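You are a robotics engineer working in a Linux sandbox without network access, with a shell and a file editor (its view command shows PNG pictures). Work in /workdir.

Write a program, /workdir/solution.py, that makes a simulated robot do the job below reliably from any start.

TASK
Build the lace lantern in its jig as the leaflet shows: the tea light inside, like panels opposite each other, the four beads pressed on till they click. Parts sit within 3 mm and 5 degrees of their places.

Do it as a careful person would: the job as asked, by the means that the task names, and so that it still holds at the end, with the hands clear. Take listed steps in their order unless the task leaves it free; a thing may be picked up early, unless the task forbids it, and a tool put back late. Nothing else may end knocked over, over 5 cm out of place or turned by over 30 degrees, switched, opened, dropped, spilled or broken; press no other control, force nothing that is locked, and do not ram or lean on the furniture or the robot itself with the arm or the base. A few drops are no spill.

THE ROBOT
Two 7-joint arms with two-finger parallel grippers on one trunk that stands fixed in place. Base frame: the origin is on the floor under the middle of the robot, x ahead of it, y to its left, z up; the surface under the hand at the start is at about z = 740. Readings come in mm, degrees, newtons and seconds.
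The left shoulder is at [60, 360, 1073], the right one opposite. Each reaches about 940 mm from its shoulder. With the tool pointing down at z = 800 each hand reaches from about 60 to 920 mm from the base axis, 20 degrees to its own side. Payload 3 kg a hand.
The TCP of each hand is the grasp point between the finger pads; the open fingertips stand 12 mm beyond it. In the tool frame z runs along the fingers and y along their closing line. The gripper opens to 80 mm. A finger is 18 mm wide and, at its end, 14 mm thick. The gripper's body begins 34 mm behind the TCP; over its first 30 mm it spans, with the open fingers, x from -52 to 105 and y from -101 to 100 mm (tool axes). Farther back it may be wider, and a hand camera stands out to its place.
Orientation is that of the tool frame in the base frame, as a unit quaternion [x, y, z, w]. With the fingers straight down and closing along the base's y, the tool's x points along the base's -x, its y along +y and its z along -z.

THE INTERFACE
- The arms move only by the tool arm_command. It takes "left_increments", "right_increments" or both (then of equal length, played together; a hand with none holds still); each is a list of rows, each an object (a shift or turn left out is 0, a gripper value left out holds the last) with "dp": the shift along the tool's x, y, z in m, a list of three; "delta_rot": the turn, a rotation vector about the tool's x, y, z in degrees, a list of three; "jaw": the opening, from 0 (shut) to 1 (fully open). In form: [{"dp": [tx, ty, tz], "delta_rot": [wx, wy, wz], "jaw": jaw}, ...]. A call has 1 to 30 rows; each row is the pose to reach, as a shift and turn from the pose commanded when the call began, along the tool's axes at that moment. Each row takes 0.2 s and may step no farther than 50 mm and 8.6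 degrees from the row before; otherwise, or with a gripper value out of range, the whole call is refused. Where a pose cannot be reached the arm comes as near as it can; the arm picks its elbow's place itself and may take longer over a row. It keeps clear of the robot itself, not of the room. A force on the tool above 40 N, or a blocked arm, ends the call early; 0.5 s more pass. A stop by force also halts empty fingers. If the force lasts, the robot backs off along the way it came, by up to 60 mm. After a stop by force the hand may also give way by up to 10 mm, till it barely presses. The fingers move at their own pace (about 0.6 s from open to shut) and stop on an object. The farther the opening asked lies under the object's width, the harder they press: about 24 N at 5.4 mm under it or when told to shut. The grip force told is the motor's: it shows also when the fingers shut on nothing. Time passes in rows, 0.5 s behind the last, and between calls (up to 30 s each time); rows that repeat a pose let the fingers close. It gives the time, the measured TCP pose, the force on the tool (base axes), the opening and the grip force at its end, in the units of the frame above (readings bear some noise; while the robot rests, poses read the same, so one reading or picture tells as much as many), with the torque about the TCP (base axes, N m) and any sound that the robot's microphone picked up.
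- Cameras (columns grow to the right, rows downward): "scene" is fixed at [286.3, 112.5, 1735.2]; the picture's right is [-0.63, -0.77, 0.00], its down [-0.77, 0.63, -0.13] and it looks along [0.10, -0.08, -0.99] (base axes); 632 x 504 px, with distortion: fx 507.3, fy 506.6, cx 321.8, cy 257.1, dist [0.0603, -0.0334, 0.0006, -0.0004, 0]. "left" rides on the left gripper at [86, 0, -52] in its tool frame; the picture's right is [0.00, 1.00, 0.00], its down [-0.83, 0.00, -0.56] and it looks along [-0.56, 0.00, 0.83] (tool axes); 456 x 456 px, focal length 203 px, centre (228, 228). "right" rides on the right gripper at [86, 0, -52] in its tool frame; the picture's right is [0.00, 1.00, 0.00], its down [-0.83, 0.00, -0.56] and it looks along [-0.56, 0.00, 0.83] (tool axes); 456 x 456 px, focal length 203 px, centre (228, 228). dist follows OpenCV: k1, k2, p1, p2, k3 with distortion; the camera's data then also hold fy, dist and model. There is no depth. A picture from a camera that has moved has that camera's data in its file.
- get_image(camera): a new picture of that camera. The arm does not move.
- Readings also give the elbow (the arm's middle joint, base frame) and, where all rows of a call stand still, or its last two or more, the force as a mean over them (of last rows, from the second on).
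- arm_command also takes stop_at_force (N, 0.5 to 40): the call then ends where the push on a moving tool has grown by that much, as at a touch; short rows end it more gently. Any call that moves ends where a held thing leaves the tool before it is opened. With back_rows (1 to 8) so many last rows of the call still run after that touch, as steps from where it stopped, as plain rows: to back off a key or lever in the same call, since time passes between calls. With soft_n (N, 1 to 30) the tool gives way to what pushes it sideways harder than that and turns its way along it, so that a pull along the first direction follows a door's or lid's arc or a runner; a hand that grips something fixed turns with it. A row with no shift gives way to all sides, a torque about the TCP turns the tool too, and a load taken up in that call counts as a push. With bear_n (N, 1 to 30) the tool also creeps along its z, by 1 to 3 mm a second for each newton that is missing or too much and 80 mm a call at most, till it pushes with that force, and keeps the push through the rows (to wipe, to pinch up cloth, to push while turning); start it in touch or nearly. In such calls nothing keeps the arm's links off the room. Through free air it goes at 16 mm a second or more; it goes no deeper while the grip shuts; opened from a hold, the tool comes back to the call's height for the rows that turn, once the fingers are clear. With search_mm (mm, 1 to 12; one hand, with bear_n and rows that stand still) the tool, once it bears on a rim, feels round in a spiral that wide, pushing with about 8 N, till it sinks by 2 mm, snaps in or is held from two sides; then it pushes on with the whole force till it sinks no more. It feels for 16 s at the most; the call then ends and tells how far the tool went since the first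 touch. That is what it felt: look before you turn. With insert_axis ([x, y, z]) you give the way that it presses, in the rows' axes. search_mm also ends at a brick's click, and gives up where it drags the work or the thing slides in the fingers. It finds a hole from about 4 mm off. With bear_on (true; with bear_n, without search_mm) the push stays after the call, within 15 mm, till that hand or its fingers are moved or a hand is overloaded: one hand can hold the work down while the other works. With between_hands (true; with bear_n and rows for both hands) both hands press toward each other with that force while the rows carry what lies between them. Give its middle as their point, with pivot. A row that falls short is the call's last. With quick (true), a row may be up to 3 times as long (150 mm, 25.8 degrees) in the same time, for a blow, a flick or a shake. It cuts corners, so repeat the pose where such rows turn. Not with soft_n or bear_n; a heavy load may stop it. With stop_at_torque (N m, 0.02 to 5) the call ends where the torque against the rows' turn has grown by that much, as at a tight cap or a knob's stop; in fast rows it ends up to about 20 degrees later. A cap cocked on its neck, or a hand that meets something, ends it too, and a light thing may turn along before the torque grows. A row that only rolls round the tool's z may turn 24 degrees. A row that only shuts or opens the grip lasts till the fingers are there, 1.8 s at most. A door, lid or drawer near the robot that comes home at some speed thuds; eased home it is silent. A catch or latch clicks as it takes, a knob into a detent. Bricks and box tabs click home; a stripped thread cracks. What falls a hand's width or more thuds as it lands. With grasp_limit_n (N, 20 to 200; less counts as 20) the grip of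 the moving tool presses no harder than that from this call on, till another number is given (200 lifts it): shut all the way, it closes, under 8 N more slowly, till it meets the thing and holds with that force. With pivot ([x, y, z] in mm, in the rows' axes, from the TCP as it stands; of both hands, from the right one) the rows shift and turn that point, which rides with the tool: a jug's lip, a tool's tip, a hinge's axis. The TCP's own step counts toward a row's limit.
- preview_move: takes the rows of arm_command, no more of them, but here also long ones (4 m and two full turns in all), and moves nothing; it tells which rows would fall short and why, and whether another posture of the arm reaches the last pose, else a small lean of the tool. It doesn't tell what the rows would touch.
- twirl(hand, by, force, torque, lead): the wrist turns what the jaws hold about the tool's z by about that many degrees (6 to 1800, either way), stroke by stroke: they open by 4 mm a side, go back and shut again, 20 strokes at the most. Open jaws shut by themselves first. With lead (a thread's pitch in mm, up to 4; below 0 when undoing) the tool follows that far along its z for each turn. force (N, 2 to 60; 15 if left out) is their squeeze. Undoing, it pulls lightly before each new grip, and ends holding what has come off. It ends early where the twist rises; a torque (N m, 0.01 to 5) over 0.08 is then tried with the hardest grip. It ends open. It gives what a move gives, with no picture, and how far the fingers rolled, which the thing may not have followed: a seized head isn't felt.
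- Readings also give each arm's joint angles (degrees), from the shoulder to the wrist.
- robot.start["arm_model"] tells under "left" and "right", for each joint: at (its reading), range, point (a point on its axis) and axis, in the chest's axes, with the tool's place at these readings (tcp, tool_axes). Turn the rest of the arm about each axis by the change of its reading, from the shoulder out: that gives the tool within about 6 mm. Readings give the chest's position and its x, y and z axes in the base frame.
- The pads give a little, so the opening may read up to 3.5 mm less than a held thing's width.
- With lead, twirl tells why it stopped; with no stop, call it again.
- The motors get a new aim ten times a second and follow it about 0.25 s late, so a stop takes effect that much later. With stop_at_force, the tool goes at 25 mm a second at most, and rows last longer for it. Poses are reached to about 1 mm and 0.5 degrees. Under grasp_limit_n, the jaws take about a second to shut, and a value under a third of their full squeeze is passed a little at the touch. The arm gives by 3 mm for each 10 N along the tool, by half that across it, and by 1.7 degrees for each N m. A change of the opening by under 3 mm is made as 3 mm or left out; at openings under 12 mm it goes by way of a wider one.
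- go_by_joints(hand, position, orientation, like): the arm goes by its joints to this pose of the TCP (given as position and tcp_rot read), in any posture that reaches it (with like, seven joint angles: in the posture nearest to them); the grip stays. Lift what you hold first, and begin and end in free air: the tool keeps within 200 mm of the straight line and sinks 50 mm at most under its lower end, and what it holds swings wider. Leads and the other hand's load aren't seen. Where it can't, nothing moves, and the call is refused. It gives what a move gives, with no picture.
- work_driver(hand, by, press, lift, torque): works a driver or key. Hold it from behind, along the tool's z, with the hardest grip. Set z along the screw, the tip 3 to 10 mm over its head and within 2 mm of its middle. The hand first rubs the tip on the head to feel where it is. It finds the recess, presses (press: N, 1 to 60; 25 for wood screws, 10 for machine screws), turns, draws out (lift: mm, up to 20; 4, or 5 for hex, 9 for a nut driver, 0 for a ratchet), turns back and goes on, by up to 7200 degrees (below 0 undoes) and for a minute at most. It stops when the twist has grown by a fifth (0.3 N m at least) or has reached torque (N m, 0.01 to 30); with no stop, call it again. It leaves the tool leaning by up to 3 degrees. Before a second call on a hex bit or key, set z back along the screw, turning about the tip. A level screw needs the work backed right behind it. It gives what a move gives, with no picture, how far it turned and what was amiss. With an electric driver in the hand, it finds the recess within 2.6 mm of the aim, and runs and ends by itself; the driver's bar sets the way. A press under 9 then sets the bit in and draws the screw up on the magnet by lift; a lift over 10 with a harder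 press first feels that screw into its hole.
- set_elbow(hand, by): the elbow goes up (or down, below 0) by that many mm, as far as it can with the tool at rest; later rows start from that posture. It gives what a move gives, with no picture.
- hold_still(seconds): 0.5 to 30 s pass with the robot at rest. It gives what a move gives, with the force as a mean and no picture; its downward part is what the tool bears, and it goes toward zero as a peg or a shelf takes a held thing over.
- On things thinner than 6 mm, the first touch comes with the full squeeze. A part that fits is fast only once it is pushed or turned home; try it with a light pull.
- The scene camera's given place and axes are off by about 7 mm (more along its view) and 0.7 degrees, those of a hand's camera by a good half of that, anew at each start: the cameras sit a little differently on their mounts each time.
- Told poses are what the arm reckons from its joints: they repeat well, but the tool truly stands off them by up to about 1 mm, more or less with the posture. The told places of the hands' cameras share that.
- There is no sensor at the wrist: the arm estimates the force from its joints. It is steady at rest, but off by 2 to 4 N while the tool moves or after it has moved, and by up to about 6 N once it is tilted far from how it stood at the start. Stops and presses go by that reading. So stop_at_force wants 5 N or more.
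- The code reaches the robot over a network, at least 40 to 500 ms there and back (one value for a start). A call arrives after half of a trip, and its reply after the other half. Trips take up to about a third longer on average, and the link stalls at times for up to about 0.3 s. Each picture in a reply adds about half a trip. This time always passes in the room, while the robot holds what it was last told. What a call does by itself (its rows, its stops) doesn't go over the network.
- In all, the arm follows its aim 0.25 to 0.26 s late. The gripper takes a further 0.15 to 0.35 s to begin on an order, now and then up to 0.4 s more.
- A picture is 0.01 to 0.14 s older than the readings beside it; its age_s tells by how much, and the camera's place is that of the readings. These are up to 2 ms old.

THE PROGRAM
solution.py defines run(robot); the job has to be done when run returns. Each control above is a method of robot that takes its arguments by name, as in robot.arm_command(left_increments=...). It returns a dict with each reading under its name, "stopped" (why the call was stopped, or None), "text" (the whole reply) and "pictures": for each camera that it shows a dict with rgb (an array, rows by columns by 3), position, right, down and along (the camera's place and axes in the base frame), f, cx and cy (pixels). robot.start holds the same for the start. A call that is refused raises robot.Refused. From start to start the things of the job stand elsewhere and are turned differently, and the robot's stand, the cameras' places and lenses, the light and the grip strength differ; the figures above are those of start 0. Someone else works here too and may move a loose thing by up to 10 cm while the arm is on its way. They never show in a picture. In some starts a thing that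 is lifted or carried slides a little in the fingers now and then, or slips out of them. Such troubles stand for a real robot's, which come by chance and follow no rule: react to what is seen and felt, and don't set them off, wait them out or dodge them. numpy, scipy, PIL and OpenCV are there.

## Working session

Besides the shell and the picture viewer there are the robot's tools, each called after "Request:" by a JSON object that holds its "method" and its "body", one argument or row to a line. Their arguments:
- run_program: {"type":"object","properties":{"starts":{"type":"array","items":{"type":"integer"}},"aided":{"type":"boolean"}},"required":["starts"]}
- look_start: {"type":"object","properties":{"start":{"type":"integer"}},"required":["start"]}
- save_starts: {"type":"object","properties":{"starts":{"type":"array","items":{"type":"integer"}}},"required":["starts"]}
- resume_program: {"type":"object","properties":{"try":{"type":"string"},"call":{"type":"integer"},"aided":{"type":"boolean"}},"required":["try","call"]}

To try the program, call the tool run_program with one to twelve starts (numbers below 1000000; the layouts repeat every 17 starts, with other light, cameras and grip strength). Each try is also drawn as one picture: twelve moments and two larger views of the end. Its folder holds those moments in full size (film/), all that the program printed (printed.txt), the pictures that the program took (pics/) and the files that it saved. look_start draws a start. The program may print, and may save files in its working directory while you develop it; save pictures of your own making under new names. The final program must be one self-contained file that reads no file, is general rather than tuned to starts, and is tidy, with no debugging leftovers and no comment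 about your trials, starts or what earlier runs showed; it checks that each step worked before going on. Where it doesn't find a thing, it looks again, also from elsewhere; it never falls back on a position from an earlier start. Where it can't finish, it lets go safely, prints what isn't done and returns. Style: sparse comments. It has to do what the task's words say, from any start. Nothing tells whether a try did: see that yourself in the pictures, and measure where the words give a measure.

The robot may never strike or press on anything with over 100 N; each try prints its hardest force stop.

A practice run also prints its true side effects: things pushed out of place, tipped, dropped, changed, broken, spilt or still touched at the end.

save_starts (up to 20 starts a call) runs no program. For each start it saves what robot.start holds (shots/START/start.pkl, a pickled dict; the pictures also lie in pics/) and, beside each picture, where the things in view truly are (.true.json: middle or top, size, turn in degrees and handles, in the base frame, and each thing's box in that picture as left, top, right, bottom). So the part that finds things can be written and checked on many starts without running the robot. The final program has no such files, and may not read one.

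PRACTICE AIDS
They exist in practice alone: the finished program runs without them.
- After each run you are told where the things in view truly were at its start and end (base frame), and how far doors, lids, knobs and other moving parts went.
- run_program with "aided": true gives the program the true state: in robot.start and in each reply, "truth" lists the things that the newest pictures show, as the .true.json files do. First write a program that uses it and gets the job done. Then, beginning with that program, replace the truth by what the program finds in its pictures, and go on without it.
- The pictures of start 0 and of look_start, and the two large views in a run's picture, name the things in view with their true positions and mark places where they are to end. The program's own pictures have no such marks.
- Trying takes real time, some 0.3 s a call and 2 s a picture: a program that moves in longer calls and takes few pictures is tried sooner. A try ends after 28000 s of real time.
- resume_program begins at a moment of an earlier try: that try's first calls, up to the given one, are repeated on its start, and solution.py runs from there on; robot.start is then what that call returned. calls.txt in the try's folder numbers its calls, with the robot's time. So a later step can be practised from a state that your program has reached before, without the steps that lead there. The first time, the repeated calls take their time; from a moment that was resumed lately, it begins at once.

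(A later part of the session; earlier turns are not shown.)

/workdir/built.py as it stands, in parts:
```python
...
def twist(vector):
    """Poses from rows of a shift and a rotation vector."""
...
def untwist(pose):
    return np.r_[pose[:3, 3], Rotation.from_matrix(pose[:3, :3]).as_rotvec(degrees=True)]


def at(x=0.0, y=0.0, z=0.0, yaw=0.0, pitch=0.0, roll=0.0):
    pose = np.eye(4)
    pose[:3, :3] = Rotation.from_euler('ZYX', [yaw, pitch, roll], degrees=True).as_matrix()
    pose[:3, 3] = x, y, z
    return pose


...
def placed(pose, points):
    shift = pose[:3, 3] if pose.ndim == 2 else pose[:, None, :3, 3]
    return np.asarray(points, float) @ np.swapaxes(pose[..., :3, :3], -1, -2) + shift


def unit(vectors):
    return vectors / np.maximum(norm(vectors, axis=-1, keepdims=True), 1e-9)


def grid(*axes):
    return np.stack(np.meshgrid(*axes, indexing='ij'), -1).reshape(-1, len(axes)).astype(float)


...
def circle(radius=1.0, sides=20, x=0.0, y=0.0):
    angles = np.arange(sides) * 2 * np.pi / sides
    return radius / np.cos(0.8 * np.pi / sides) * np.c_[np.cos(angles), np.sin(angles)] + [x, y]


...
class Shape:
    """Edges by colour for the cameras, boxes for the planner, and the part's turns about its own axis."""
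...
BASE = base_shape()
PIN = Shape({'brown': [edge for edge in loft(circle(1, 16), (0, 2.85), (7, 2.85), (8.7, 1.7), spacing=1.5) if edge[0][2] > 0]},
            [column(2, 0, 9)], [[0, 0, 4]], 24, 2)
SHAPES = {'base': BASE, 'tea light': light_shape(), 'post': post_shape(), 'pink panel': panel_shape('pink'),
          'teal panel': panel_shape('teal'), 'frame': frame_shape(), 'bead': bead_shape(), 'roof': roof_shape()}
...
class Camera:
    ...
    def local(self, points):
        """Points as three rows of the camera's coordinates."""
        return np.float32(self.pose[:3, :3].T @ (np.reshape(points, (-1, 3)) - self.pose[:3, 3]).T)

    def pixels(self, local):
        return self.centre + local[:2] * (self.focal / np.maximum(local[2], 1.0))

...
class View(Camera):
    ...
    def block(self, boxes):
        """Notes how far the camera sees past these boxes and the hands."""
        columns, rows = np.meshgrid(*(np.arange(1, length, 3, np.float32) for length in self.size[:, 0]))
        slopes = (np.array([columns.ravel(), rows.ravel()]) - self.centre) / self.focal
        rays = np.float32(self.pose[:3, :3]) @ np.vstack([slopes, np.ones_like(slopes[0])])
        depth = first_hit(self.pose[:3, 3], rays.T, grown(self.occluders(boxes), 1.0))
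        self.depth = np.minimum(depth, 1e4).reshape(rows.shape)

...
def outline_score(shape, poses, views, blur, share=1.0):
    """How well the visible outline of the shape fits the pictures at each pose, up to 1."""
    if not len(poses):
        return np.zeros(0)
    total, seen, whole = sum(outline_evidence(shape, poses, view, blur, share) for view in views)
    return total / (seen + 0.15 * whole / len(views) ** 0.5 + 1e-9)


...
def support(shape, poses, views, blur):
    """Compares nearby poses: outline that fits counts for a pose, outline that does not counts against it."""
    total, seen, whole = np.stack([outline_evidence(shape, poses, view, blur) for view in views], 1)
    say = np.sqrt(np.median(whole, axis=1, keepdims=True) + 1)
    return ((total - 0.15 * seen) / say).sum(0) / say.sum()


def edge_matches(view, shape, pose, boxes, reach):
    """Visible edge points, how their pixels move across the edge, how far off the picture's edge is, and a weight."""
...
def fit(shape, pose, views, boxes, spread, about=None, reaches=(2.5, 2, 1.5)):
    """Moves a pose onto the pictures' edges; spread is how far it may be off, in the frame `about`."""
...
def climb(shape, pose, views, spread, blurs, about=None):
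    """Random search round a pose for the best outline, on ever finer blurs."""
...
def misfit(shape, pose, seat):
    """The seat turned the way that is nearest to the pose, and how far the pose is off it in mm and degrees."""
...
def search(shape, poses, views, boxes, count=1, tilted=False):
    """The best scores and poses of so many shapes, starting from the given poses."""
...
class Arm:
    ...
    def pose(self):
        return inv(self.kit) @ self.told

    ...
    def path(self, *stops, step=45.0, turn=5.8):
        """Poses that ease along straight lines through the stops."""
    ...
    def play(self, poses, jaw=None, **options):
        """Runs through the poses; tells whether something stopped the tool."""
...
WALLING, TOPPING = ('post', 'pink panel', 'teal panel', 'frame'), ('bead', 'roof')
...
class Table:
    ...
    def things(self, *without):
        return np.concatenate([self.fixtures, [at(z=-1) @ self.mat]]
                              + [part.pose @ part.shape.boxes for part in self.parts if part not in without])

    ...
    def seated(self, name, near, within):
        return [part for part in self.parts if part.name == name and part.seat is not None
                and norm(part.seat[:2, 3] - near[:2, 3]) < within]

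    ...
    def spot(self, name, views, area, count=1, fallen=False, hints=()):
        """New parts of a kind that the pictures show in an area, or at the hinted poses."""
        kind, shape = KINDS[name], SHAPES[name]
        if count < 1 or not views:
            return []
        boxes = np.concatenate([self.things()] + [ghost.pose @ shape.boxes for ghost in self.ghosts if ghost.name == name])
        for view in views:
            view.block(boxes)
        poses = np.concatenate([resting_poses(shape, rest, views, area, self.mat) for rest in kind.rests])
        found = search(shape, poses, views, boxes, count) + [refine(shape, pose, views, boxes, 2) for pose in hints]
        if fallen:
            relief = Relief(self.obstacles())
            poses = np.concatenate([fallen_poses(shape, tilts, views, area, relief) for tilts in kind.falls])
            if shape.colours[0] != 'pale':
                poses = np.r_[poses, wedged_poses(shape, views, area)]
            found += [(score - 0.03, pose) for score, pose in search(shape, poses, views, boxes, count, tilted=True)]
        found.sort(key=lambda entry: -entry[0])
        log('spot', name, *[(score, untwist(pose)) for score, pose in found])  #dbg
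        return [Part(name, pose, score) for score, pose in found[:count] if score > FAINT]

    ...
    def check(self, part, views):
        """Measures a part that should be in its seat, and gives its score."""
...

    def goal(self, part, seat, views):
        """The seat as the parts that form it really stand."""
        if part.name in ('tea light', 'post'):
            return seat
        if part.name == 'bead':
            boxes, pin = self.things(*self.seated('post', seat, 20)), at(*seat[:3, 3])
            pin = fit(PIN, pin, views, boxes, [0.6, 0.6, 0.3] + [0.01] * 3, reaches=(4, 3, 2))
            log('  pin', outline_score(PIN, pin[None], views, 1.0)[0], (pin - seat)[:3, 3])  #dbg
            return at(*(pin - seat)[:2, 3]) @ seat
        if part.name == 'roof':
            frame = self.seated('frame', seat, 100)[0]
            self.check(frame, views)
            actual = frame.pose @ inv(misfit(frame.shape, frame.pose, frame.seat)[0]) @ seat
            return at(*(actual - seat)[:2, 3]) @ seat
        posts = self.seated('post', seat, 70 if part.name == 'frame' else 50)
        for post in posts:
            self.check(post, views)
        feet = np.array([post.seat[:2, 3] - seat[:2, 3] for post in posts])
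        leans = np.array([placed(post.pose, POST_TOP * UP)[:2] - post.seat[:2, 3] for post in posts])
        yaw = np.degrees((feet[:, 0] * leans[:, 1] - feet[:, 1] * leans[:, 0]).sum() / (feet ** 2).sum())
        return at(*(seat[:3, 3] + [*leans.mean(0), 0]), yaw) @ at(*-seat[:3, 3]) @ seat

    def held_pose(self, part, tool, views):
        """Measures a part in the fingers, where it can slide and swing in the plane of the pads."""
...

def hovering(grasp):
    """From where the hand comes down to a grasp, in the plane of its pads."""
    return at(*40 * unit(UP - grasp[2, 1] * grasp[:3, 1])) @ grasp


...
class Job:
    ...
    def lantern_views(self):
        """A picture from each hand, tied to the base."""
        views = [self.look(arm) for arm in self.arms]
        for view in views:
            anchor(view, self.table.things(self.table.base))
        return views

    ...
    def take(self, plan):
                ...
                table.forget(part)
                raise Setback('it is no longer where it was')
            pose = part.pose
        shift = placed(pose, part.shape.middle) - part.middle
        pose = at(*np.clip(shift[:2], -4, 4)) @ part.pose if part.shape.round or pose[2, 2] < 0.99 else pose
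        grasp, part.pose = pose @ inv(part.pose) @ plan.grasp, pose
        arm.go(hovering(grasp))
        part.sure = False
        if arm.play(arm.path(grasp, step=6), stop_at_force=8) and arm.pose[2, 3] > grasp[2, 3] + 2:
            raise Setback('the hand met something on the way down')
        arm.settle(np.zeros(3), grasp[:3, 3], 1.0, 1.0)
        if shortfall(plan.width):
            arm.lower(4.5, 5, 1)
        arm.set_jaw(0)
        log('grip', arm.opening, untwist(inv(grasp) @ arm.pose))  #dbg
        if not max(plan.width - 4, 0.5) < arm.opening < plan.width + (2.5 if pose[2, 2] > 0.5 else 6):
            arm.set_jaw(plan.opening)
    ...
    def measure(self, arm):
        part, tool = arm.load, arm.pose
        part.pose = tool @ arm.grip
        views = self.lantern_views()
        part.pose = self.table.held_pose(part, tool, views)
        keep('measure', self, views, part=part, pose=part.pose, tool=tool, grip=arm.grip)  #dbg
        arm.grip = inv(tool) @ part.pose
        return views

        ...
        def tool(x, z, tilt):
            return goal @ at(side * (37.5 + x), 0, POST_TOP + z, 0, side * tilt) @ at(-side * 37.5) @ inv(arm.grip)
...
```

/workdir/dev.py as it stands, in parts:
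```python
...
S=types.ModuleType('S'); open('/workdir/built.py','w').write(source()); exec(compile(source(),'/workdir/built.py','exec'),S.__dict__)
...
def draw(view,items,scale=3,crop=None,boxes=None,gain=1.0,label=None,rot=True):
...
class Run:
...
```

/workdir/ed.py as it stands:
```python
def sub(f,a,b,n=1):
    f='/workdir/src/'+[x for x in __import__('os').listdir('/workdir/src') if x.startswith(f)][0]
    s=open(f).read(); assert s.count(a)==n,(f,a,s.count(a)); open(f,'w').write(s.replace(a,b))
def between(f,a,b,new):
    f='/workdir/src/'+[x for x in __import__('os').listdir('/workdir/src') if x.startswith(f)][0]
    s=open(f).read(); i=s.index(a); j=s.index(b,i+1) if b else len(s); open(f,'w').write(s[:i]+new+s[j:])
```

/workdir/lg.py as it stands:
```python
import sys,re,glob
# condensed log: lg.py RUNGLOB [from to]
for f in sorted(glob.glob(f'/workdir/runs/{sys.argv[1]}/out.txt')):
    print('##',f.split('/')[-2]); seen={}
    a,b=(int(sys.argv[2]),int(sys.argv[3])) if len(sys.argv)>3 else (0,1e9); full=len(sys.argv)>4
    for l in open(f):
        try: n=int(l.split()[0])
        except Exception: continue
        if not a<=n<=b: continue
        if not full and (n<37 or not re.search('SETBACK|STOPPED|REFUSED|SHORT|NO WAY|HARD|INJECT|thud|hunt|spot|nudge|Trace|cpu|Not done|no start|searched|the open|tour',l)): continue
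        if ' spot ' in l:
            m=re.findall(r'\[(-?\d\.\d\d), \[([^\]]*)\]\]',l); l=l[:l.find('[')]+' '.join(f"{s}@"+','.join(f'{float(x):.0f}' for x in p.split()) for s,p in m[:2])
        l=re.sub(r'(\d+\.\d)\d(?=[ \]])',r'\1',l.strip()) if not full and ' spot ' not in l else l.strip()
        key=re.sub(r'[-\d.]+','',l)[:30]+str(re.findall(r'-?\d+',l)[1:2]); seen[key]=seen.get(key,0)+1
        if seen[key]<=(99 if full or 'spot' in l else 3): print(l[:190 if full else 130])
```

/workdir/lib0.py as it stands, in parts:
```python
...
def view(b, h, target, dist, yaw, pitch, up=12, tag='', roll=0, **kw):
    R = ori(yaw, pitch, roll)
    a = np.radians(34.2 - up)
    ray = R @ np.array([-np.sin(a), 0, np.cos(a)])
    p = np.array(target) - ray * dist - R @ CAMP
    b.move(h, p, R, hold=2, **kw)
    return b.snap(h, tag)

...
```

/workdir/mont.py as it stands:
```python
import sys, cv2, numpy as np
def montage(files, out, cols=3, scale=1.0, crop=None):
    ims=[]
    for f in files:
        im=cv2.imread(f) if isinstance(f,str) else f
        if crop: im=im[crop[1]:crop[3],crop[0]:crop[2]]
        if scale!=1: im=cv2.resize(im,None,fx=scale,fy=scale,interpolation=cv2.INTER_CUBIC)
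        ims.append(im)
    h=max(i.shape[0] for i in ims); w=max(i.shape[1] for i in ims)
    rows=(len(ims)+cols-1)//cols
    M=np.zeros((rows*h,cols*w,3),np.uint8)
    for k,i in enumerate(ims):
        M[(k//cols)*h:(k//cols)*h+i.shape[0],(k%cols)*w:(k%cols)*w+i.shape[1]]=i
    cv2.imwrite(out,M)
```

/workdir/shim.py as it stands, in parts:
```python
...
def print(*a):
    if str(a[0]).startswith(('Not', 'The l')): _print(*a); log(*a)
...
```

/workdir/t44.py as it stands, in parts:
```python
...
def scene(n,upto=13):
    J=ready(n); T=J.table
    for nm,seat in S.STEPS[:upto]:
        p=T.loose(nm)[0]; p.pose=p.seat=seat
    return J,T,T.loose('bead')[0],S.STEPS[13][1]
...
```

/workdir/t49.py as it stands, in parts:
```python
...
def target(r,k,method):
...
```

```bash
cd /workdir; grep -l 'bead it would not go in' runs/029_*/out.txt; cat t43.py | head -30; f=$(grep -l 'bead it would not go in' runs/029_*/out.txt); n=$(grep 'bead it would not go in' $f | cut -d' ' -f1); python3 lg.py $(basename $(dirname $f)) $((n-95)) $((n+70)) full | grep -v -e HEARD -e held | cut -c1-150
```

```text
runs/029_start11/out.txt
from dev import *
from numpy.linalg import inv
ims=[]
for run in ['029_start11','028_start34','028_start49','029_start8']:
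  R=Run(run); last=None
  for k,e in enumerate(R.kept):
    if e['tag']!='measure' or e['name']!='bead' or e['pose'][2,3]>127: continue
    e,J,V,p=R.scene(k); T=J.table
    seat=min(S.CORNERS,key=lambda xy:np.linalg.norm(xy-p.pose[:2,3])); st=S.at(*seat,106)
    p.name='roof'; g0=T.goal(p,st,V); p.name='bead'
    sc=[]; S.log=lambda *a:sc.append(a[1]); g=T.goal(p,st,V); S.log=lambda *a:None
    arm=[a for a in J.arms if np.linalg.norm((a.pose-p.pose)[:3,3])<30][0]
    nxt=[(j,c) for j,c in enumerate(R.calls[e['call']:e['call']+14]) if 'snap' in c[2]['text'].partition('heard:')[2]]
    fin=None
    if nxt:
        grip=inv(arm.pose)@p.pose; J.readings.update(nxt[0][1][2]); fin=(arm.pose@grip)[:2,3]-seat
    print(run,e['call'],seat,'frame',g0[:2,3]-seat,'pin',g[:2,3]-seat,'%.2f'%sc[0],'fin',fin)
    if len(ims)<20 and (tuple(seat)!=last):
      for v in V: ims.append(draw(v,[(S.PIN,S.at(*g[:3,3]))],6,160,T.things(*T.seated('post',st,20)),1.3))
    last=tuple(seat)
montage(ims,'/workdir/v/a.png',10)
## 029_start11
487 watch 3.78 3.78 [ 234.38 -151.17 238.51] [ 8. 59. 5. 38. 37. 110. -119.]
493 check frame 0.59 [ 0.91 -0.8 0.11 0.03 -0.01 0.36]
495 height 1.12
496 pressed -0.26 True
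501 check bead 0.35 [ 0.3 -0.1 0.24 -0.14 0.04 0. ]
501 placed 0.35
501 == bead 728.00
506 plan bead right 7.96 34 [-78.58 -82.2 -8.14] grip [-3.84 -6.64 16.8 ] lean [24.99 25. ]
511 hover 0.58 0.39 [-0.6 -0.79 0.07 0. 0.02 -0. ] nearby [0.39, [-0.62 -0.79 0.08]]
514 grip 15.00 [ 0.22 -0.06 -0.13 0.09 0.38 0.05]
520 watch 4.45 4.69 [ 14.71 255.78 232.41] [ 10. 4. 1. 126. 50. 66. -122.]
526 check frame 0.36 [ 0.87 -0.44 -0.04 0.02 0.18 -1.57]
528 height 8.70
529 searched 8.77 [ 0.23 -1.95 8.77 -0.43 -0.32 -1.09]
536 check frame 0.34 [ 0.02 1.1 0.01 -0.26 -0.26 -1.1 ]
539 height 9.14
540 searched 9.17 [-0.09 -2.35 9.17 0.23 -0.26 -0.65]
546 check frame 0.36 [ 0.13 0.25 0.16 0.05 0.26 -0.99]
548 height 8.90
549 searched 8.76 [ 2.52 -2.07 8.76 0.12 -0.32 -0.82]
555 check frame 0.34 [ 0.12 1.21 0.04 -0.32 -0.31 -1.28]
557 height 8.75
558 searched 8.97 [-1.24 -2.19 8.97 0.32 -0.15 -1.03]
565 check frame 0.35 [ 0.27 1.1 -0.07 -0.32 -0.11 -0.83]
568 height 8.77
569 searched 9.00 [ 2.39 -1.49 9. 0.31 0.18 0.41]
576 check frame 0.34 [ 0.04 0.91 0.07 -0.32 -0.26 -0.92]
578 height 8.89
579 searched 9.03 [-1.19 -2.18 9.03 0.1 -0.19 -0.84]
581 SETBACK bead it would not go in
604 spot bead 0.57@-78,-82,-18,-0,0,-0 0.57@-78,-82,-18,0,-0,0
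604 plan bead right 7.17 34 [-77.85 -82.16 -8.19] grip [-2.91 0. 15.99] lean [20. 20.]
608 hover 0.57 0.48 [ 0.59 0.09 -0.03 -0. -0.02 -0. ] nearby [0.48, [ 0.57 0.09 -0.03]]
611 grip 14.50 [ 0.56 0.11 0.43 0.07 -0.08 -0.25]
614 INJECT bead 0.07 [-77.81 -75.38 156.92]
617 SETBACK bead it slipped out of the fingers
621 hunt bead [ 28.95 -38.12 68.49] [-42.97 -28.23 75.27] [43.69 49.94 10.26] [-80.2 -76.07 0. ] [-77.26 -82.07 -8.19]
626 spot bead 0.29@-8,-8,40,72,50,-89
633 spot bead 0.19@8,-2,40,-102,27,124
642 spot bead 0.15@30,45,116,99,22,-127
```

```bash
cd /workdir; cat > t50.py <<'EOF'
exec(open('t49.py').read().split('out=[]')[0])
r=Run('029_start11'); ims=[]
for c in (526,536,546,555,576):
    k=r.at(c); e=r.kept[k]
    print(e['call'],*[m+str(target(r,k,m)[0]) for m in 'ABCD'])
for c in (526,546):
    e,job,views,part=r.scene(r.at(c)); T=job.table; frame=T.seated('frame',np.eye(4),100)[0]; T.check(frame,views); print(S.untwist(frame.pose),[S.untwist(v.own_error) for v in views])
    for v in views: ims.append(draw(v,[(frame.shape,frame.pose),(part.shape,part.pose)],2.6,660,T.things(frame,part),1.3))
montage(ims[:4],'v/a.png',2)
EOF
python3 t50.py
```

```text
526 A[-36.87  35.59] B[-38.63  34.96] C[-36.79  35.19] D[-37.99  34.93]
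536 A[-38.45  36.44] B[-38.1   34.76] C[-38.3   36.39] D[-38.27  36.25]
546 A[-38.23  35.32] B[-38.6   34.33] C[-38.16  35.13] D[-38.54  34.95]
555 A[-38.3   36.58] B[-38.52  34.67] C[-38.34  36.31] D[-38.65  36.11]
576 A[-38.65  36.09] B[-38.39  34.76] C[-38.31  35.65] D[-38.55  35.48]
[ 0.87 -0.44 97.96  0.02  0.18 -1.57] [array([-0.19,  0.49,  0.57, -0.01, -0.  , -0.  ]), array([0., 0., 0., 0., 0., 0.])]
[ 0.13  0.25 98.16  0.05  0.26 -0.99] [array([-0.29,  0.51,  0.58, -0.01, -0.  , -0.  ]), array([0., 0., 0., 0., 0., 0.])]
```

View /workdir/v/a.png

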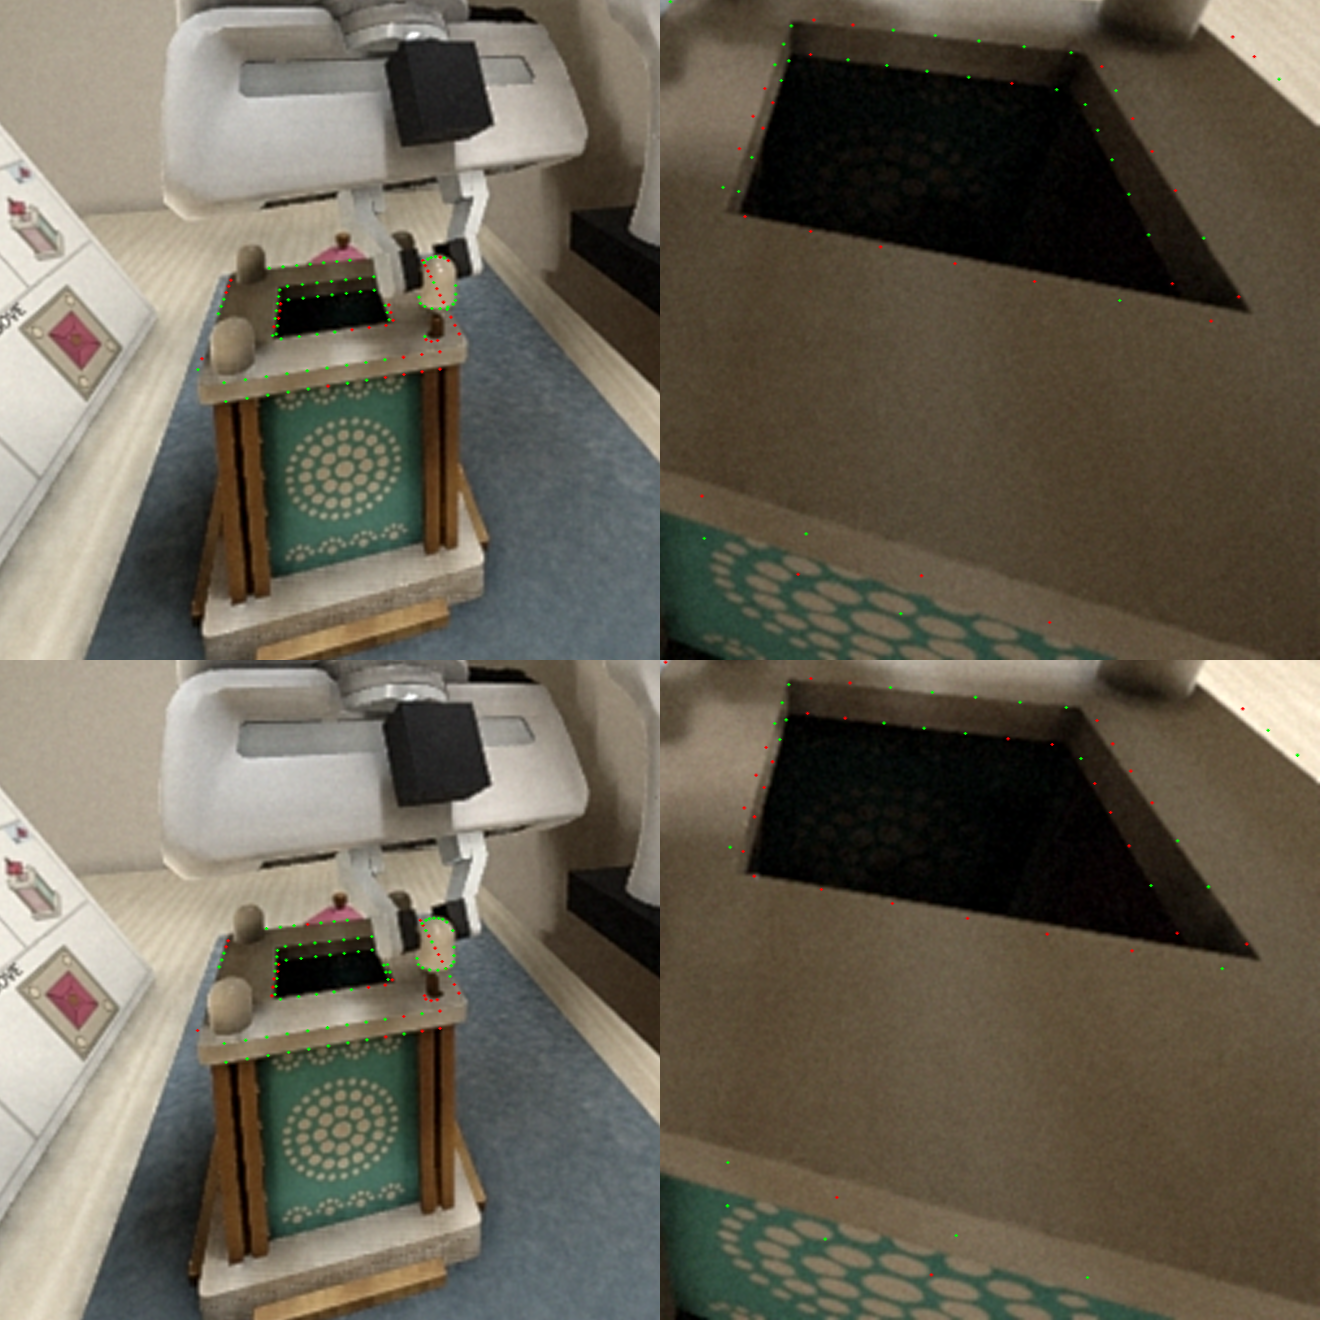

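```bash
cd /workdir; cat > t51.py <<'EOF'
from dev import *
from numpy.linalg import inv,norm
import re
def targets(r,k):
    e,job,views,part=r.scene(k); T=job.table; tool=e['tool']; part.pose=tool@e['grip']
    seat=min((s for n,s in S.STEPS if n=='bead'),key=lambda s:norm(s[:2,3]-part.pose[:2,3])); frame=T.seated('frame',seat,100)[0]
    part.pose=T.held_pose(part,tool,views); fs=T.check(frame,views)
    goal=S.at(*(frame.pose @ inv(S.misfit(frame.shape, frame.pose, frame.seat)[0]) @ seat-seat)[:2,3])@seat
    boxes=T.things(*T.seated('post',seat,20))
    for v in views: v.block(boxes)
    sh=S.grid(*[np.arange(-2.5,2.6,.5)]*2,[0]); poses=S.twist(np.c_[sh,0*sh])@S.at(*goal[:3,3])
    pin=poses[np.argmax(S.support(S.PIN,poses,views,.6)-.01*(sh**2).sum(1))]
    pin2=S.fit(S.PIN,pin,views,boxes,[.5,.5,.3]+[.01]*3,reaches=(3,2,1.5))
    sc=S.outline_score(S.PIN,np.array([S.at(*goal[:3,3]),pin2]),views,1.0)
    return np.array([tool[:2,3]+g[:2,3]-part.pose[:2,3] for g in (goal,pin,pin2)]),(fs,*sc)
if __name__=='__main__':
  out=[]
  for d in sorted(glob.glob('runs/028_*')+glob.glob('runs/031_*')+['runs/029_start11']):
    try: r=Run(d[5:])
    except Exception: continue
    ks=[k for k,e in enumerate(r.kept) if e['tag']=='measure' and e['name']=='bead']
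    L=open(d+'/out.txt').read(); H=[(int(a),float(b)) for a,b in re.findall(r'(\d+) height (\S+)',L)]
    for k1,k2 in zip(ks[::2],ks[1::2]):
        c=r.kept[k2]['call']; n,h=[x for x in H if x[0]>c][0]
        if r.kept[k2]['pose'][2,2]<.98 or (d.endswith('54') and c>490) or(d.endswith('49') and h>6): continue
        arm=min(r.kept[k2]['arms'],key=lambda a:norm(r.calls[n-1][2][a+'_position'][:2]-r.kept[k2]['arms'][a]['kit'][:2,3]-r.kept[k2]['tool'][:2,3]))
        kit=r.kept[k2]['arms'][arm]['kit']; used=S.placed(inv(kit),np.array(r.calls[n-2][2][arm+'_position']))[:2]
        t=[targets(r,k) for k in(k1,k2)]; res=np.stack([x[0]-used for x in t],1); out.append((d,c,h,res,t[1][1]))
        if h>6 or norm(res[2,1])>1.1: print(d[5:],c,h,*[m+str(x.round(1).ravel()) for m,x in zip('A_E',res) if m!='_'],np.array(t[1][1]))
  R=np.array([o[3] for o in out]); ok=np.array([o[2]<6 for o in out])
  print('repeat',np.sqrt(((R[:,:,0]-R[:,:,1])**2).sum(-1).mean(0)),'max',norm(R[:,:,0]-R[:,:,1],axis=-1).max(0))
  print('ok dist',np.sqrt((R[ok][:,:,1]**2).sum(-1).mean(0)),'max',norm(R[ok][:,:,1],axis=-1).max(0),len(ok),ok.sum())
  print(np.sort([o[4][2] for o in out]))
EOF
time python3 t51.py
```

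```text
028_start34 407 0.52 A[ 0.3 -0.3  0.2 -0.1] E[ 0.4 -0.   0.4 -1.1] [0.65 0.59 0.64]
028_start38 484 0.59 A[-0.3 -0.  -0.1 -0.3] E[-0.1 -0.8  0.2 -1.2] [0.59 0.59 0.64]
028_start38 583 0.76 A[-0.2  0.   0.  -0.1] E[ 0.9  0.1  1.1 -0.7] [0.46 0.45 0.55]
028_start44 502 0.87 A[ 0.2  0.3 -0.1  0.2] E[-0.3  0.6 -0.3  2.1] [0.59 0.35 0.4 ]
028_start44 601 1.06 A[-0.6  0.4 -0.4  0.4] E[-1.   1.6 -1.4  0.8] [0.58 0.43 0.35]
028_start46 473 2.32 A[-0.5  0.3 -0.2  0.1] E[-0.6  0.5 -0.4  1.3] [0.47 0.16 0.24]
028_start49 675 0.19 A[ 0.4 -0.   0.1 -0.1] E[ 1.5 -0.6  1.1 -1.5] [0.57 0.45 0.57]
028_start49 741 1.17 A[-0.4  0.4 -0.4  0.1] E[0.5 1.1 0.5 1.3] [0.56 0.29 0.34]
028_start49 791 0.38 A[-0.1  0.2  0.3  0.2] E[ 0.7 -0.9  0.9 -1.1] [0.4  0.41 0.49]
029_start11 493 1.12 A[-0.7  0.5 -0.3  0.2] E[-1.   0.7 -0.8  1.2] [0.59 0.41 0.38]
029_start11 526 8.7 A[-2.2 -1.8 -0.   0. ] E[-1.8 -1.2 -1.7 -0.5] [0.36 0.25 0.56]
029_start11 536 9.14 A[-0.5 -1.3  0.2 -0.3] E[ 0.5 -2.1  0.6 -1.7] [0.34 0.47 0.55]
029_start11 546 8.9 A[-0.7  1.4  0.   1.2] E[-0.1 -0.4 -0.2  0.1] [0.36 0.5  0.56]
029_start11 555 8.75 A[-1.6 -2.4 -0.7 -1. ] E[-0.7 -3.2 -0.9 -2.5] [0.34 0.49 0.59]
029_start11 565 8.77 A[ 0.4 -2.   1.4  0.1] E[ 2.3 -2.2  1.9 -1.9] [0.35 0.46 0.55]
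029_start11 576 8.89 A[-0.5  0.3 -1.3  0.5] E[-0.8 -0.6 -1.  -0.9] [0.34 0.51 0.56]
031_start52 464 8.05 A[ 1.5 -1.2  1.6 -1.3] E[ 1.7 -1.3  1.3 -1. ] [0.54 0.49 0.49]
031_start52 534 0.99 A[-0.6  0.3 -0.4  0.4] E[-0.   1.   0.   1.4] [0.62 0.33 0.33]
031_start53 485 1.35 A[ 0.2 -0.4  0.6 -0.8] E[ 0.3 -0.3  0.5 -1.2] [0.62 0.57 0.57]
031_start53 538 8.69 A[ 0.3 -1.1  0.4 -0.6] E[-0.6 -1.  -0.2 -1.9] [0.6  0.52 0.49]
031_start53 571 8.37 A[ 0.  -1.4  0.3 -1.5] E[ 0.  -1.5  0.2 -2.8] [0.55 0.62 0.62]
031_start53 586 0.74 A[-1.2 -0.5 -0.9 -0.7] E[-0.5 -1.  -0.1 -1.3] [0.55 0.55 0.62]
031_start54 455 8.55 A[1.2 0.1 1.2 0.3] E[ 0.8 -0.7  1.6 -0.7] [0.57 0.23 0.15]
031_start54 466 7.67 A[ 1.3 -0.9  1.3 -0.7] E[ 1.3 -1.   0.5 -2.8] [0.58 0.34 0.46]
031_start54 476 0.1 A[1.4 0.5 1.2 0.8] E[ 0.5 -0.5  1.6 -0.2] [0.57 0.23 0.19]
031_start56 419 0.46 A[-0.6 -0.7 -0.4 -0.4] E[-0.2 -1.   0.  -1.4] [0.53 0.41 0.41]
031_start56 456 1.11 A[ 0.7 -0.2  0.4 -0.6] E[ 0.6  0.1  0.2 -1.6] [0.65 0.64 0.65]
031_start56 524 0.41 A[-0.6  0.7 -0.2  0.8] E[-0.2  1.5 -0.7  1.3] [0.67 0.21 0.23]
031_start58 373 0.4 A[ 0.1 -0.6  0.1 -0.9] E[-0.1 -0.6 -0.1 -1.8] [0.57 0.61 0.61]
031_start59 433 0.88 A[ 0.5 -0.7  0.3 -0.8] E[ 0.4 -0.3  0.2 -1.3] [0.59 0.6  0.61]
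031_start62 434 0.43 A[ 0.3 -0.7  0.5 -0.8] E[-0.1 -0.4  0.1 -1.3] [0.5  0.22 0.31]
repeat [0.65 0.94 0.8 ] max [2.88 2.02 1.96]
ok dist [0.6  1.09 1.04] max [1.43 2.16 2.11] 64 53
[0.   0.06 0.15 0.19 0.22 0.23 0.24 0.31 0.33 0.34 0.34 0.35 0.37 0.37 0.38 0.38 0.38 0.4  0.41 0.42 0.42 0.43 0.45 0.45 0.46 0.46 0.46 0.48 0.49 0.49 0.49 0.49 0.49 0.5  0.51 0.52 0.54 0.54 0.55 0.55 0.55 0.55 0.55
 0.55 0.56 0.56 0.56 0.56 0.57 0.57 0.59 0.6  0.61 0.61 0.61 0.61 0.62 0.62 0.63 0.64 0.64 0.64 0.65 0.65]
real	0m30.081s
user	0m29.769s
sys	0m0.272s
```

```bash
cd /workdir; cat > t52.py <<'EOF'
from dev import *
from numpy.linalg import inv,norm
import re,t51
def tie(view,shape,pose,boxes):
    view.block(boxes)
    seen=S.climb(shape,pose,[view],[1.2,1.2,1.2,0,0,0],(2,1.4,1,.7,.5))
    seen=S.fit(shape,seen,[view],boxes,[.5,.5,.5,.02,.02,.02],reaches=(3,2,1.5))
    view.pose=pose@inv(seen)@view.pose
def targets(r,k):
    out=[];sc=[]
    e,job,views,part=r.scene(k); T=job.table; tool=e['tool']
    seat=min((s for n,s in S.STEPS if n=='bead'),key=lambda s:norm(s[:2,3]-part.pose[:2,3])); frame=T.seated('frame',seat,100)[0]
    own=min(views,key=lambda v:norm(v.pose[:3,3]-tool[:3,3]))
    for it in range(3):
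        if it:
            if it==1: T.check(frame,[v for v in views if v is not own])
            tie(own,frame.shape,frame.pose,T.things(frame))
        sc.append(T.check(frame,views))
        part.pose=tool@e['grip']; part.pose=T.held_pose(part,tool,views)
        goal=S.at(*(frame.pose @ inv(S.misfit(frame.shape, frame.pose, frame.seat)[0]) @ seat-seat)[:2,3])@seat
        out.append(tool[:2,3]+goal[:2,3]-part.pose[:2,3])
    return np.array(out),sc
exec(open('t51.py').read().split("if __name__=='__main__':")[1].replace('\n  ','\n').replace("'A_E'","'AFG'"))
EOF
time python3 t52.py
```

```text
028_start38 583 0.76 A[-0.2  0.   0.  -0.1] F[ 0.5 -0.5  1.  -0.8] G[ 0.5 -0.5  1.  -0.5] [0.46 0.47 0.47]
028_start49 791 0.38 A[-0.1  0.2  0.3  0.2] F[ 0.5 -0.9  0.4 -1.1] G[ 0.4 -1.   0.5 -1.1] [0.4  0.45 0.45]
029_start11 526 8.7 A[-2.2 -1.8 -0.   0. ] F[-2.1 -2.7 -1.8 -2.4] G[-2.1 -2.8 -1.7 -2.4] [0.36 0.4  0.4 ]
029_start11 536 9.14 A[-0.5 -1.3  0.2 -0.3] F[-0.8 -2.7 -0.6 -3.1] G[-0.9 -2.8 -0.6 -3.1] [0.34 0.39 0.39]
029_start11 546 8.9 A[-0.7  1.4  0.   1.2] F[-1.3 -1.  -1.2 -1.4] G[-1.3 -1.  -1.2 -1.4] [0.36 0.38 0.38]
029_start11 555 8.75 A[-1.6 -2.4 -0.7 -1. ] F[-1.8 -3.9 -1.8 -3.8] G[-1.8 -3.8 -1.8 -3.7] [0.34 0.39 0.39]
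029_start11 565 8.77 A[ 0.4 -2.   1.4  0.1] F[ 0.9 -2.9  0.4 -2.8] G[ 0.9 -2.8  0.4 -2.8] [0.35 0.39 0.39]
029_start11 576 8.89 A[-0.5  0.3 -1.3  0.5] F[-1.8 -2.  -2.2 -2.4] G[-1.7 -2.  -1.8 -2.2] [0.34 0.38 0.38]
031_start52 464 8.05 A[ 1.5 -1.2  1.6 -1.3] F[ 1.9 -1.5  1.7 -1.5] G[ 2.1 -1.6  1.8 -1.5] [0.54 0.54 0.54]
031_start52 563 -0.12 A[-0.4 -0.2  0.  -0.4] F[-0.2 -0.  -0.   2.1] G[-0.   0.6 -0.   2.1] [0.57 0.56 0.55]
031_start53 452 1.7 A[ 1.2 -1.3  0.7 -1.3] F[ 1.1 -0.4  1.  -0.9] G[ 1.1 -0.4  1.  -0.9] [0.65 0.65 0.65]
031_start53 538 8.69 A[ 0.3 -1.1  0.4 -0.6] F[ 0.7 -0.3  0.8 -0.8] G[ 0.7 -0.3  0.8 -0.9] [0.6 0.6 0.6]
031_start53 571 8.37 A[ 0.  -1.4  0.3 -1.5] F[ 0.3 -1.6  0.5 -1.6] G[ 0.3 -1.6  0.5 -1.6] [0.55 0.55 0.55]
031_start54 455 8.55 A[1.2 0.1 1.2 0.3] F[ 1.1 -0.1  0.7 -0.4] G[ 1.  -0.1  0.7 -0.4] [0.57 0.57 0.57]
031_start54 466 7.67 A[ 1.3 -0.9  1.3 -0.7] F[ 0.9 -1.4 -1.4 -0.6] G[ 1.  -1.4 -1.4 -0.6] [0.58 0.58 0.58]
repeat [0.65 0.54 0.52] max [2.88 2.47 2.48]
ok dist [0.6  0.69 0.68] max [1.43 2.11 2.12] 64 53
[0.38 0.38 0.39 0.39 0.39 0.4  0.44 0.45 0.47 0.47 0.5  0.51 0.52 0.54 0.54 0.54 0.55 0.55 0.55 0.55 0.56 0.56 0.56 0.56 0.56 0.57 0.57 0.57 0.57 0.57 0.58 0.58 0.58 0.58 0.58 0.58 0.58 0.58 0.58 0.59 0.59 0.59 0.59
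 0.59 0.6  0.6  0.61 0.61 0.61 0.61 0.62 0.62 0.62 0.63 0.63 0.63 0.63 0.65 0.65 0.66 0.66 0.67 0.69 0.71]
real	1m1.649s
user	0m57.921s
sys	0m3.716s
```

```bash
cd /workdir; python3 - <<'EOF'
from ed import *
between('a_',"PIN = Shape(","SHAPES = {","")
between('e_',"        if part.name == 'bead':\n            boxes, pin","            frame = self.seated('frame', seat, 100)[0]","        if part.name in TOPPING:\n")
sub('e_',"    def goal(self, part, seat, views):",'''    def tie_to_frame(self, near, far):
        """Takes out the pose error of a picture from close over the frame, by the frame as the other one shows it."""
        for frame in self.seated('frame', np.eye(4), 100):
            score, pose = self.check(frame, [near, far]), near.pose
            self.check(frame, [far])
            seen = climb(frame.shape, frame.pose, [near], [1.2, 1.2, 1.2, 0, 0, 0], (2, 1.4, 1, 0.7, 0.5))
            seen = fit(frame.shape, seen, [near], self.things(frame), [0.5] * 3 + [0.02] * 3, reaches=(3, 2, 1.5))
            near.pose = frame.pose @ inv(seen) @ pose
            if self.check(frame, [near, far]) < score + 0.025:
                near.pose = pose

    def goal(self, part, seat, views):''')
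sub('f_',"""        views = self.lantern_views()
        part.pose = self.table.held_pose(part, tool, views)
""","""        views = self.lantern_views()
        self.table.tie_to_frame(*views[::arm.side])
        part.pose = self.table.held_pose(part, tool, views)
""")
sub('e_',"search(shape, poses, views, boxes, count, tilted=True)]","search(shape, poses, views, boxes, count, name != 'bead')]")
sub('e_','''def hovering(grasp):
    """From where the hand comes down to a grasp, in the plane of its pads."""
    return at(*40 * unit(''','''def hovering(grasp, distance=40):
    """From where the hand comes down to a grasp, in the plane of its pads."""
    return at(*distance * unit(''')
sub('f_',"        if arm.play(arm.path(grasp, step=6), stop_at_force=8) and arm.pose[2, 3] > grasp[2, 3] + 2:",
"""        descent = [hovering(grasp, distance) for distance in (35, 30, 25, 20, 15, 10, 6, 4, 2.5, 1, 0)]
        if arm.play(descent, stop_at_force=8) and arm.pose[2, 3] > grasp[2, 3] + 2:""")
EOF
python3 lg.py 031_start52 312 370 full | cut -c1-170; python3 lg.py 031_start53 245 300 full | cut -c1-170
```

```text
## 031_start52
315 plan teal panel right 2.66 21 [ 23.69 -160.08 29.66] grip [-0. -0. 86.5] lean [0.96 0.03]
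318 hover 0.49 0.42 [ 0.12 -1.8 0.01 -0.11 0.05 -1.05] nearby [0.25, [-83.62 -14.24 0. ]]
321 grip 1.50 [ 0.45 0.24 0.35 -0.31 -0.08 0.09]
326 watch 12.14 12.19 [ 70.59 305.5 214.35] [ 4. 5. 0. 126. 51. 70. -128.]
329 held 0.16 [-1.56 0.4 -0.14 -0.74 -0.67 -0.06] 0.16 [-1.97 0.43 -1. -0.87 -0.37 -0.15]
332 held 0.17 [ 0.08 0.19 -0.31 -0.17 -0.12 -0.04] 0.17 [ 0.11 0.26 -0.35 -0.18 -0.21 -0.19]
332 check post 0.48 [ 0.32 -0.07 0.09 -0.08 0.72 0.01]
332 check post 0.41 [ 0.15 -0.15 -0.29 -0.07 -0.04 -1.64]
336 no start 99.90
339 held 0.16 [ 0.05 0.03 0.08 0.09 -0.05 -0.3 ] 0.16 [ 0.01 -0.23 -0.12 0.28 0.16 0.22]
342 held 0.18 [ 0.23 -0.11 -0.25 0.47 0. 0.55] 0.19 [ 0.24 -0.15 -0.31 0.51 0.02 0.65]
342 check post 0.48 [ 0.33 -0.08 0.07 0.21 0.7 -0.39]
342 check post 0.40 [ 0.23 -0.04 -0.22 0.03 -0.02 -1.83]
348 no start 100.44
351 held 0.15 [ 0.22 0.34 0.29 -0.32 0. -0.44] 0.15 [ 0.28 0.37 0.38 -0.36 -0.08 -0.5 ]
354 held 0.17 [-0.21 0. -0.22 -0.16 0.07 0.05] 0.18 [-0.28 -0.02 -0.28 -0.19 0.14 0.07]
354 check post 0.44 [ 0.32 -0.12 0.16 -0.19 0.81 -0.26]
354 check post 0.39 [ 0.22 0.02 -0.26 0.04 -0.05 -1.73]
356 no start 100.22
359 held 0.16 [-0.11 -0.25 0.26 -0.08 0.03 0.12] 0.16 [-0.12 -0.2 0.39 -0.11 -0.03 -0.03]
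362 held 0.16 [ 0.1 0.18 -0.29 -0.09 -0.03 -0. ] 0.16 [ 0.16 0.17 -0.33 -0.1 -0.1 0.01]
362 check post 0.46 [ 0.22 -0.07 0.18 -0.3 0.85 -0.19]
362 check post 0.41 [ 0.2 0.1 -0.3 0.07 -0.08 -1.41]
367 height 0.48
## 031_start53
245 check post 0.58 [-0.13 -0.08 -0.17 0.22 0.17 -0.44]
245 placed 0.58
245 == pink panel 414.20
250 plan pink panel right 2.00 21 [ 74.33 -159.66 29.47] grip [ 0. 0. 86.5] lean [1.5 0.03]
253 hover 0.52 0.50 [ 0.47 -1.46 0.01 -0. 0.17 1.23] nearby [0.45, [ 0.81 17.35 -0. ]]
256 grip 1.50 [ 0.49 -1.1 0.3 0.42 -0.05 0.31]
261 watch 9.36 9.36 [178.47 235.97 214.69] [ 0. 46. 3. 64. 39. 95. -122.]
264 held 0.13 [-1.03 -0.43 -0.15 0.37 -0.46 0.22] 0.14 [-2.58 -0.45 -0.81 0.41 0.58 0.24]
267 held 0.14 [-0.83 -0.06 -0.45 -0.01 0.35 0. ] 0.14 [-0.99 -0.07 -0.39 -0.01 0.46 0.03]
267 check post 0.41 [-0.27 0.07 -0.11 0.59 -0.26 -1.03]
267 check post 0.47 [ 0.02 -0.11 -0.02 0.29 -0.06 -0.5 ]
269 no start 99.98
272 held 0.13 [-0.68 -0. -0.25 0.07 0.21 0.11] 0.12 [-0.25 0.01 0.11 0.06 -0.44 0.14]
275 held 0.11 [ 0.06 -0.37 0.19 -0.04 0.29 -0.04] 0.12 [ 0.77 -0.36 0.78 -0.03 -0.45 -0.09]
275 check post 0.43 [-0.14 0.09 0.02 0.29 -0.15 -0.62]
275 check post 0.45 [-0.15 0.04 0.07 0.03 0.13 -0.45]
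278 no start 96.05
281 held 0.14 [ 0.38 0.3 -0.13 0.05 -0.21 0.04] 0.14 [ 0.58 0.32 -0.23 0.01 -0.28 -0.01]
284 held 0.12 [-0.5 0.07 -0.13 -0.01 0.05 -0.02] 0.11 [ 0.37 0.09 0.26 0.01 -1.38 -0.03]
284 check post 0.43 [-0.22 -0.02 -0.14 0.41 -0.14 -0.33]
284 check post 0.45 [-0.1 -0.15 0.04 0.34 0.07 -0. ]
287 no start 100.47
290 held 0.14 [-0.23 -0.05 -0.04 -0.11 -0.02 0.03] 0.13 [ 0.14 -0.05 0.09 -0.08 -0.42 0.01]
293 held 0.13 [ 0.21 0.09 -0.05 0.15 0.15 -0. ] 0.13 [ 0.21 0.1 -0.09 0.16 0.34 -0.01]
293 check post 0.43 [-0.13 0.06 0. 0.37 -0.19 -0.82]
293 check post 0.46 [-0.02 -0.05 0.06 0.18 -0.01 -0.46]
298 height 0.41
```

```bash
cd /workdir; python3 - <<'EOF'
from dev import *
ims=[]
for run,cs in (('031_start52',(332,342,362)),('031_start53',(267,284,293))):
  r=Run(run)
  for c in cs:
    e,job,views,part=r.scene(r.at(c)); T=job.table; part.pose=e['pose']
    seat=min((s for n,s in S.STEPS if n==e['name']),key=lambda s:np.linalg.norm(s[:2,3]-part.pose[:2,3]))
    g=T.goal(part,S.misfit(part.shape,part.pose,seat)[0],views); posts=T.seated('post',seat,50)
    own=min(views,key=lambda v:np.linalg.norm(v.pose[:3,3]-e['tool'][:3,3]))
    print(c,S.untwist(own.own_error)[:3],S.untwist(g),S.untwist(part.pose))
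    im=cv2.resize(np.clip(own.rgb[...,::-1]*1.4,0,255).astype(np.uint8),None,fx=3,fy=3,interpolation=cv2.INTER_CUBIC)
    for p in [part]+posts:
        P,gr,off,w=S.edge_matches(own,p.shape,p.pose,T.things(p),1.5); uv=own.pixels(own.local(P)).T
        for q,o in zip(uv,off): cv2.circle(im,tuple(np.round(((q+.5)*3-.5)*16).astype(int)),16,(0,255,0) if abs(o)<.6 else (0,0,255),-1,cv2.LINE_AA,4)
    ims.append(cv2.rotate(im[0:900,684-110:684+110],cv2.ROTATE_180))
cv2.imwrite('v/a.png',np.hstack(ims))
EOF
```

```text
332 [-0.66 -0.19 -0.2 ] [ 0.82 42.01  0.    0.    0.    0.07] [ -0.51  41.81 105.33   0.14   0.21   0.01]
342 [-0.59 -0.11 -0.13] [ 0.86 41.73  0.    0.    0.   -0.24] [ -0.39  41.45 105.02  -0.31  -0.19  -0.23]
362 [-0.6  -0.12 -0.14] [ 0.87 42.21  0.    0.    0.    0.33] [ -0.63  42.02 104.67  -0.11   0.11   0.14]
267 [ 0.07 -0.05 -0.05] [41.6  -0.77  0.    0.    0.   90.43] [ 41.65   0.93 104.88  -0.29   0.37  90.25]
284 [ 0.26 -0.04 -0.02] [41.78 -0.73  0.    0.    0.   90.33] [ 42.2   -0.35 105.12  -0.11  -0.06  90.16]
293 [0.12 0.23 0.08] [41.76 -0.46  0.    0.    0.   90.28] [ 42.25  -0.19 104.72  -0.24  -0.24  90.13]
```

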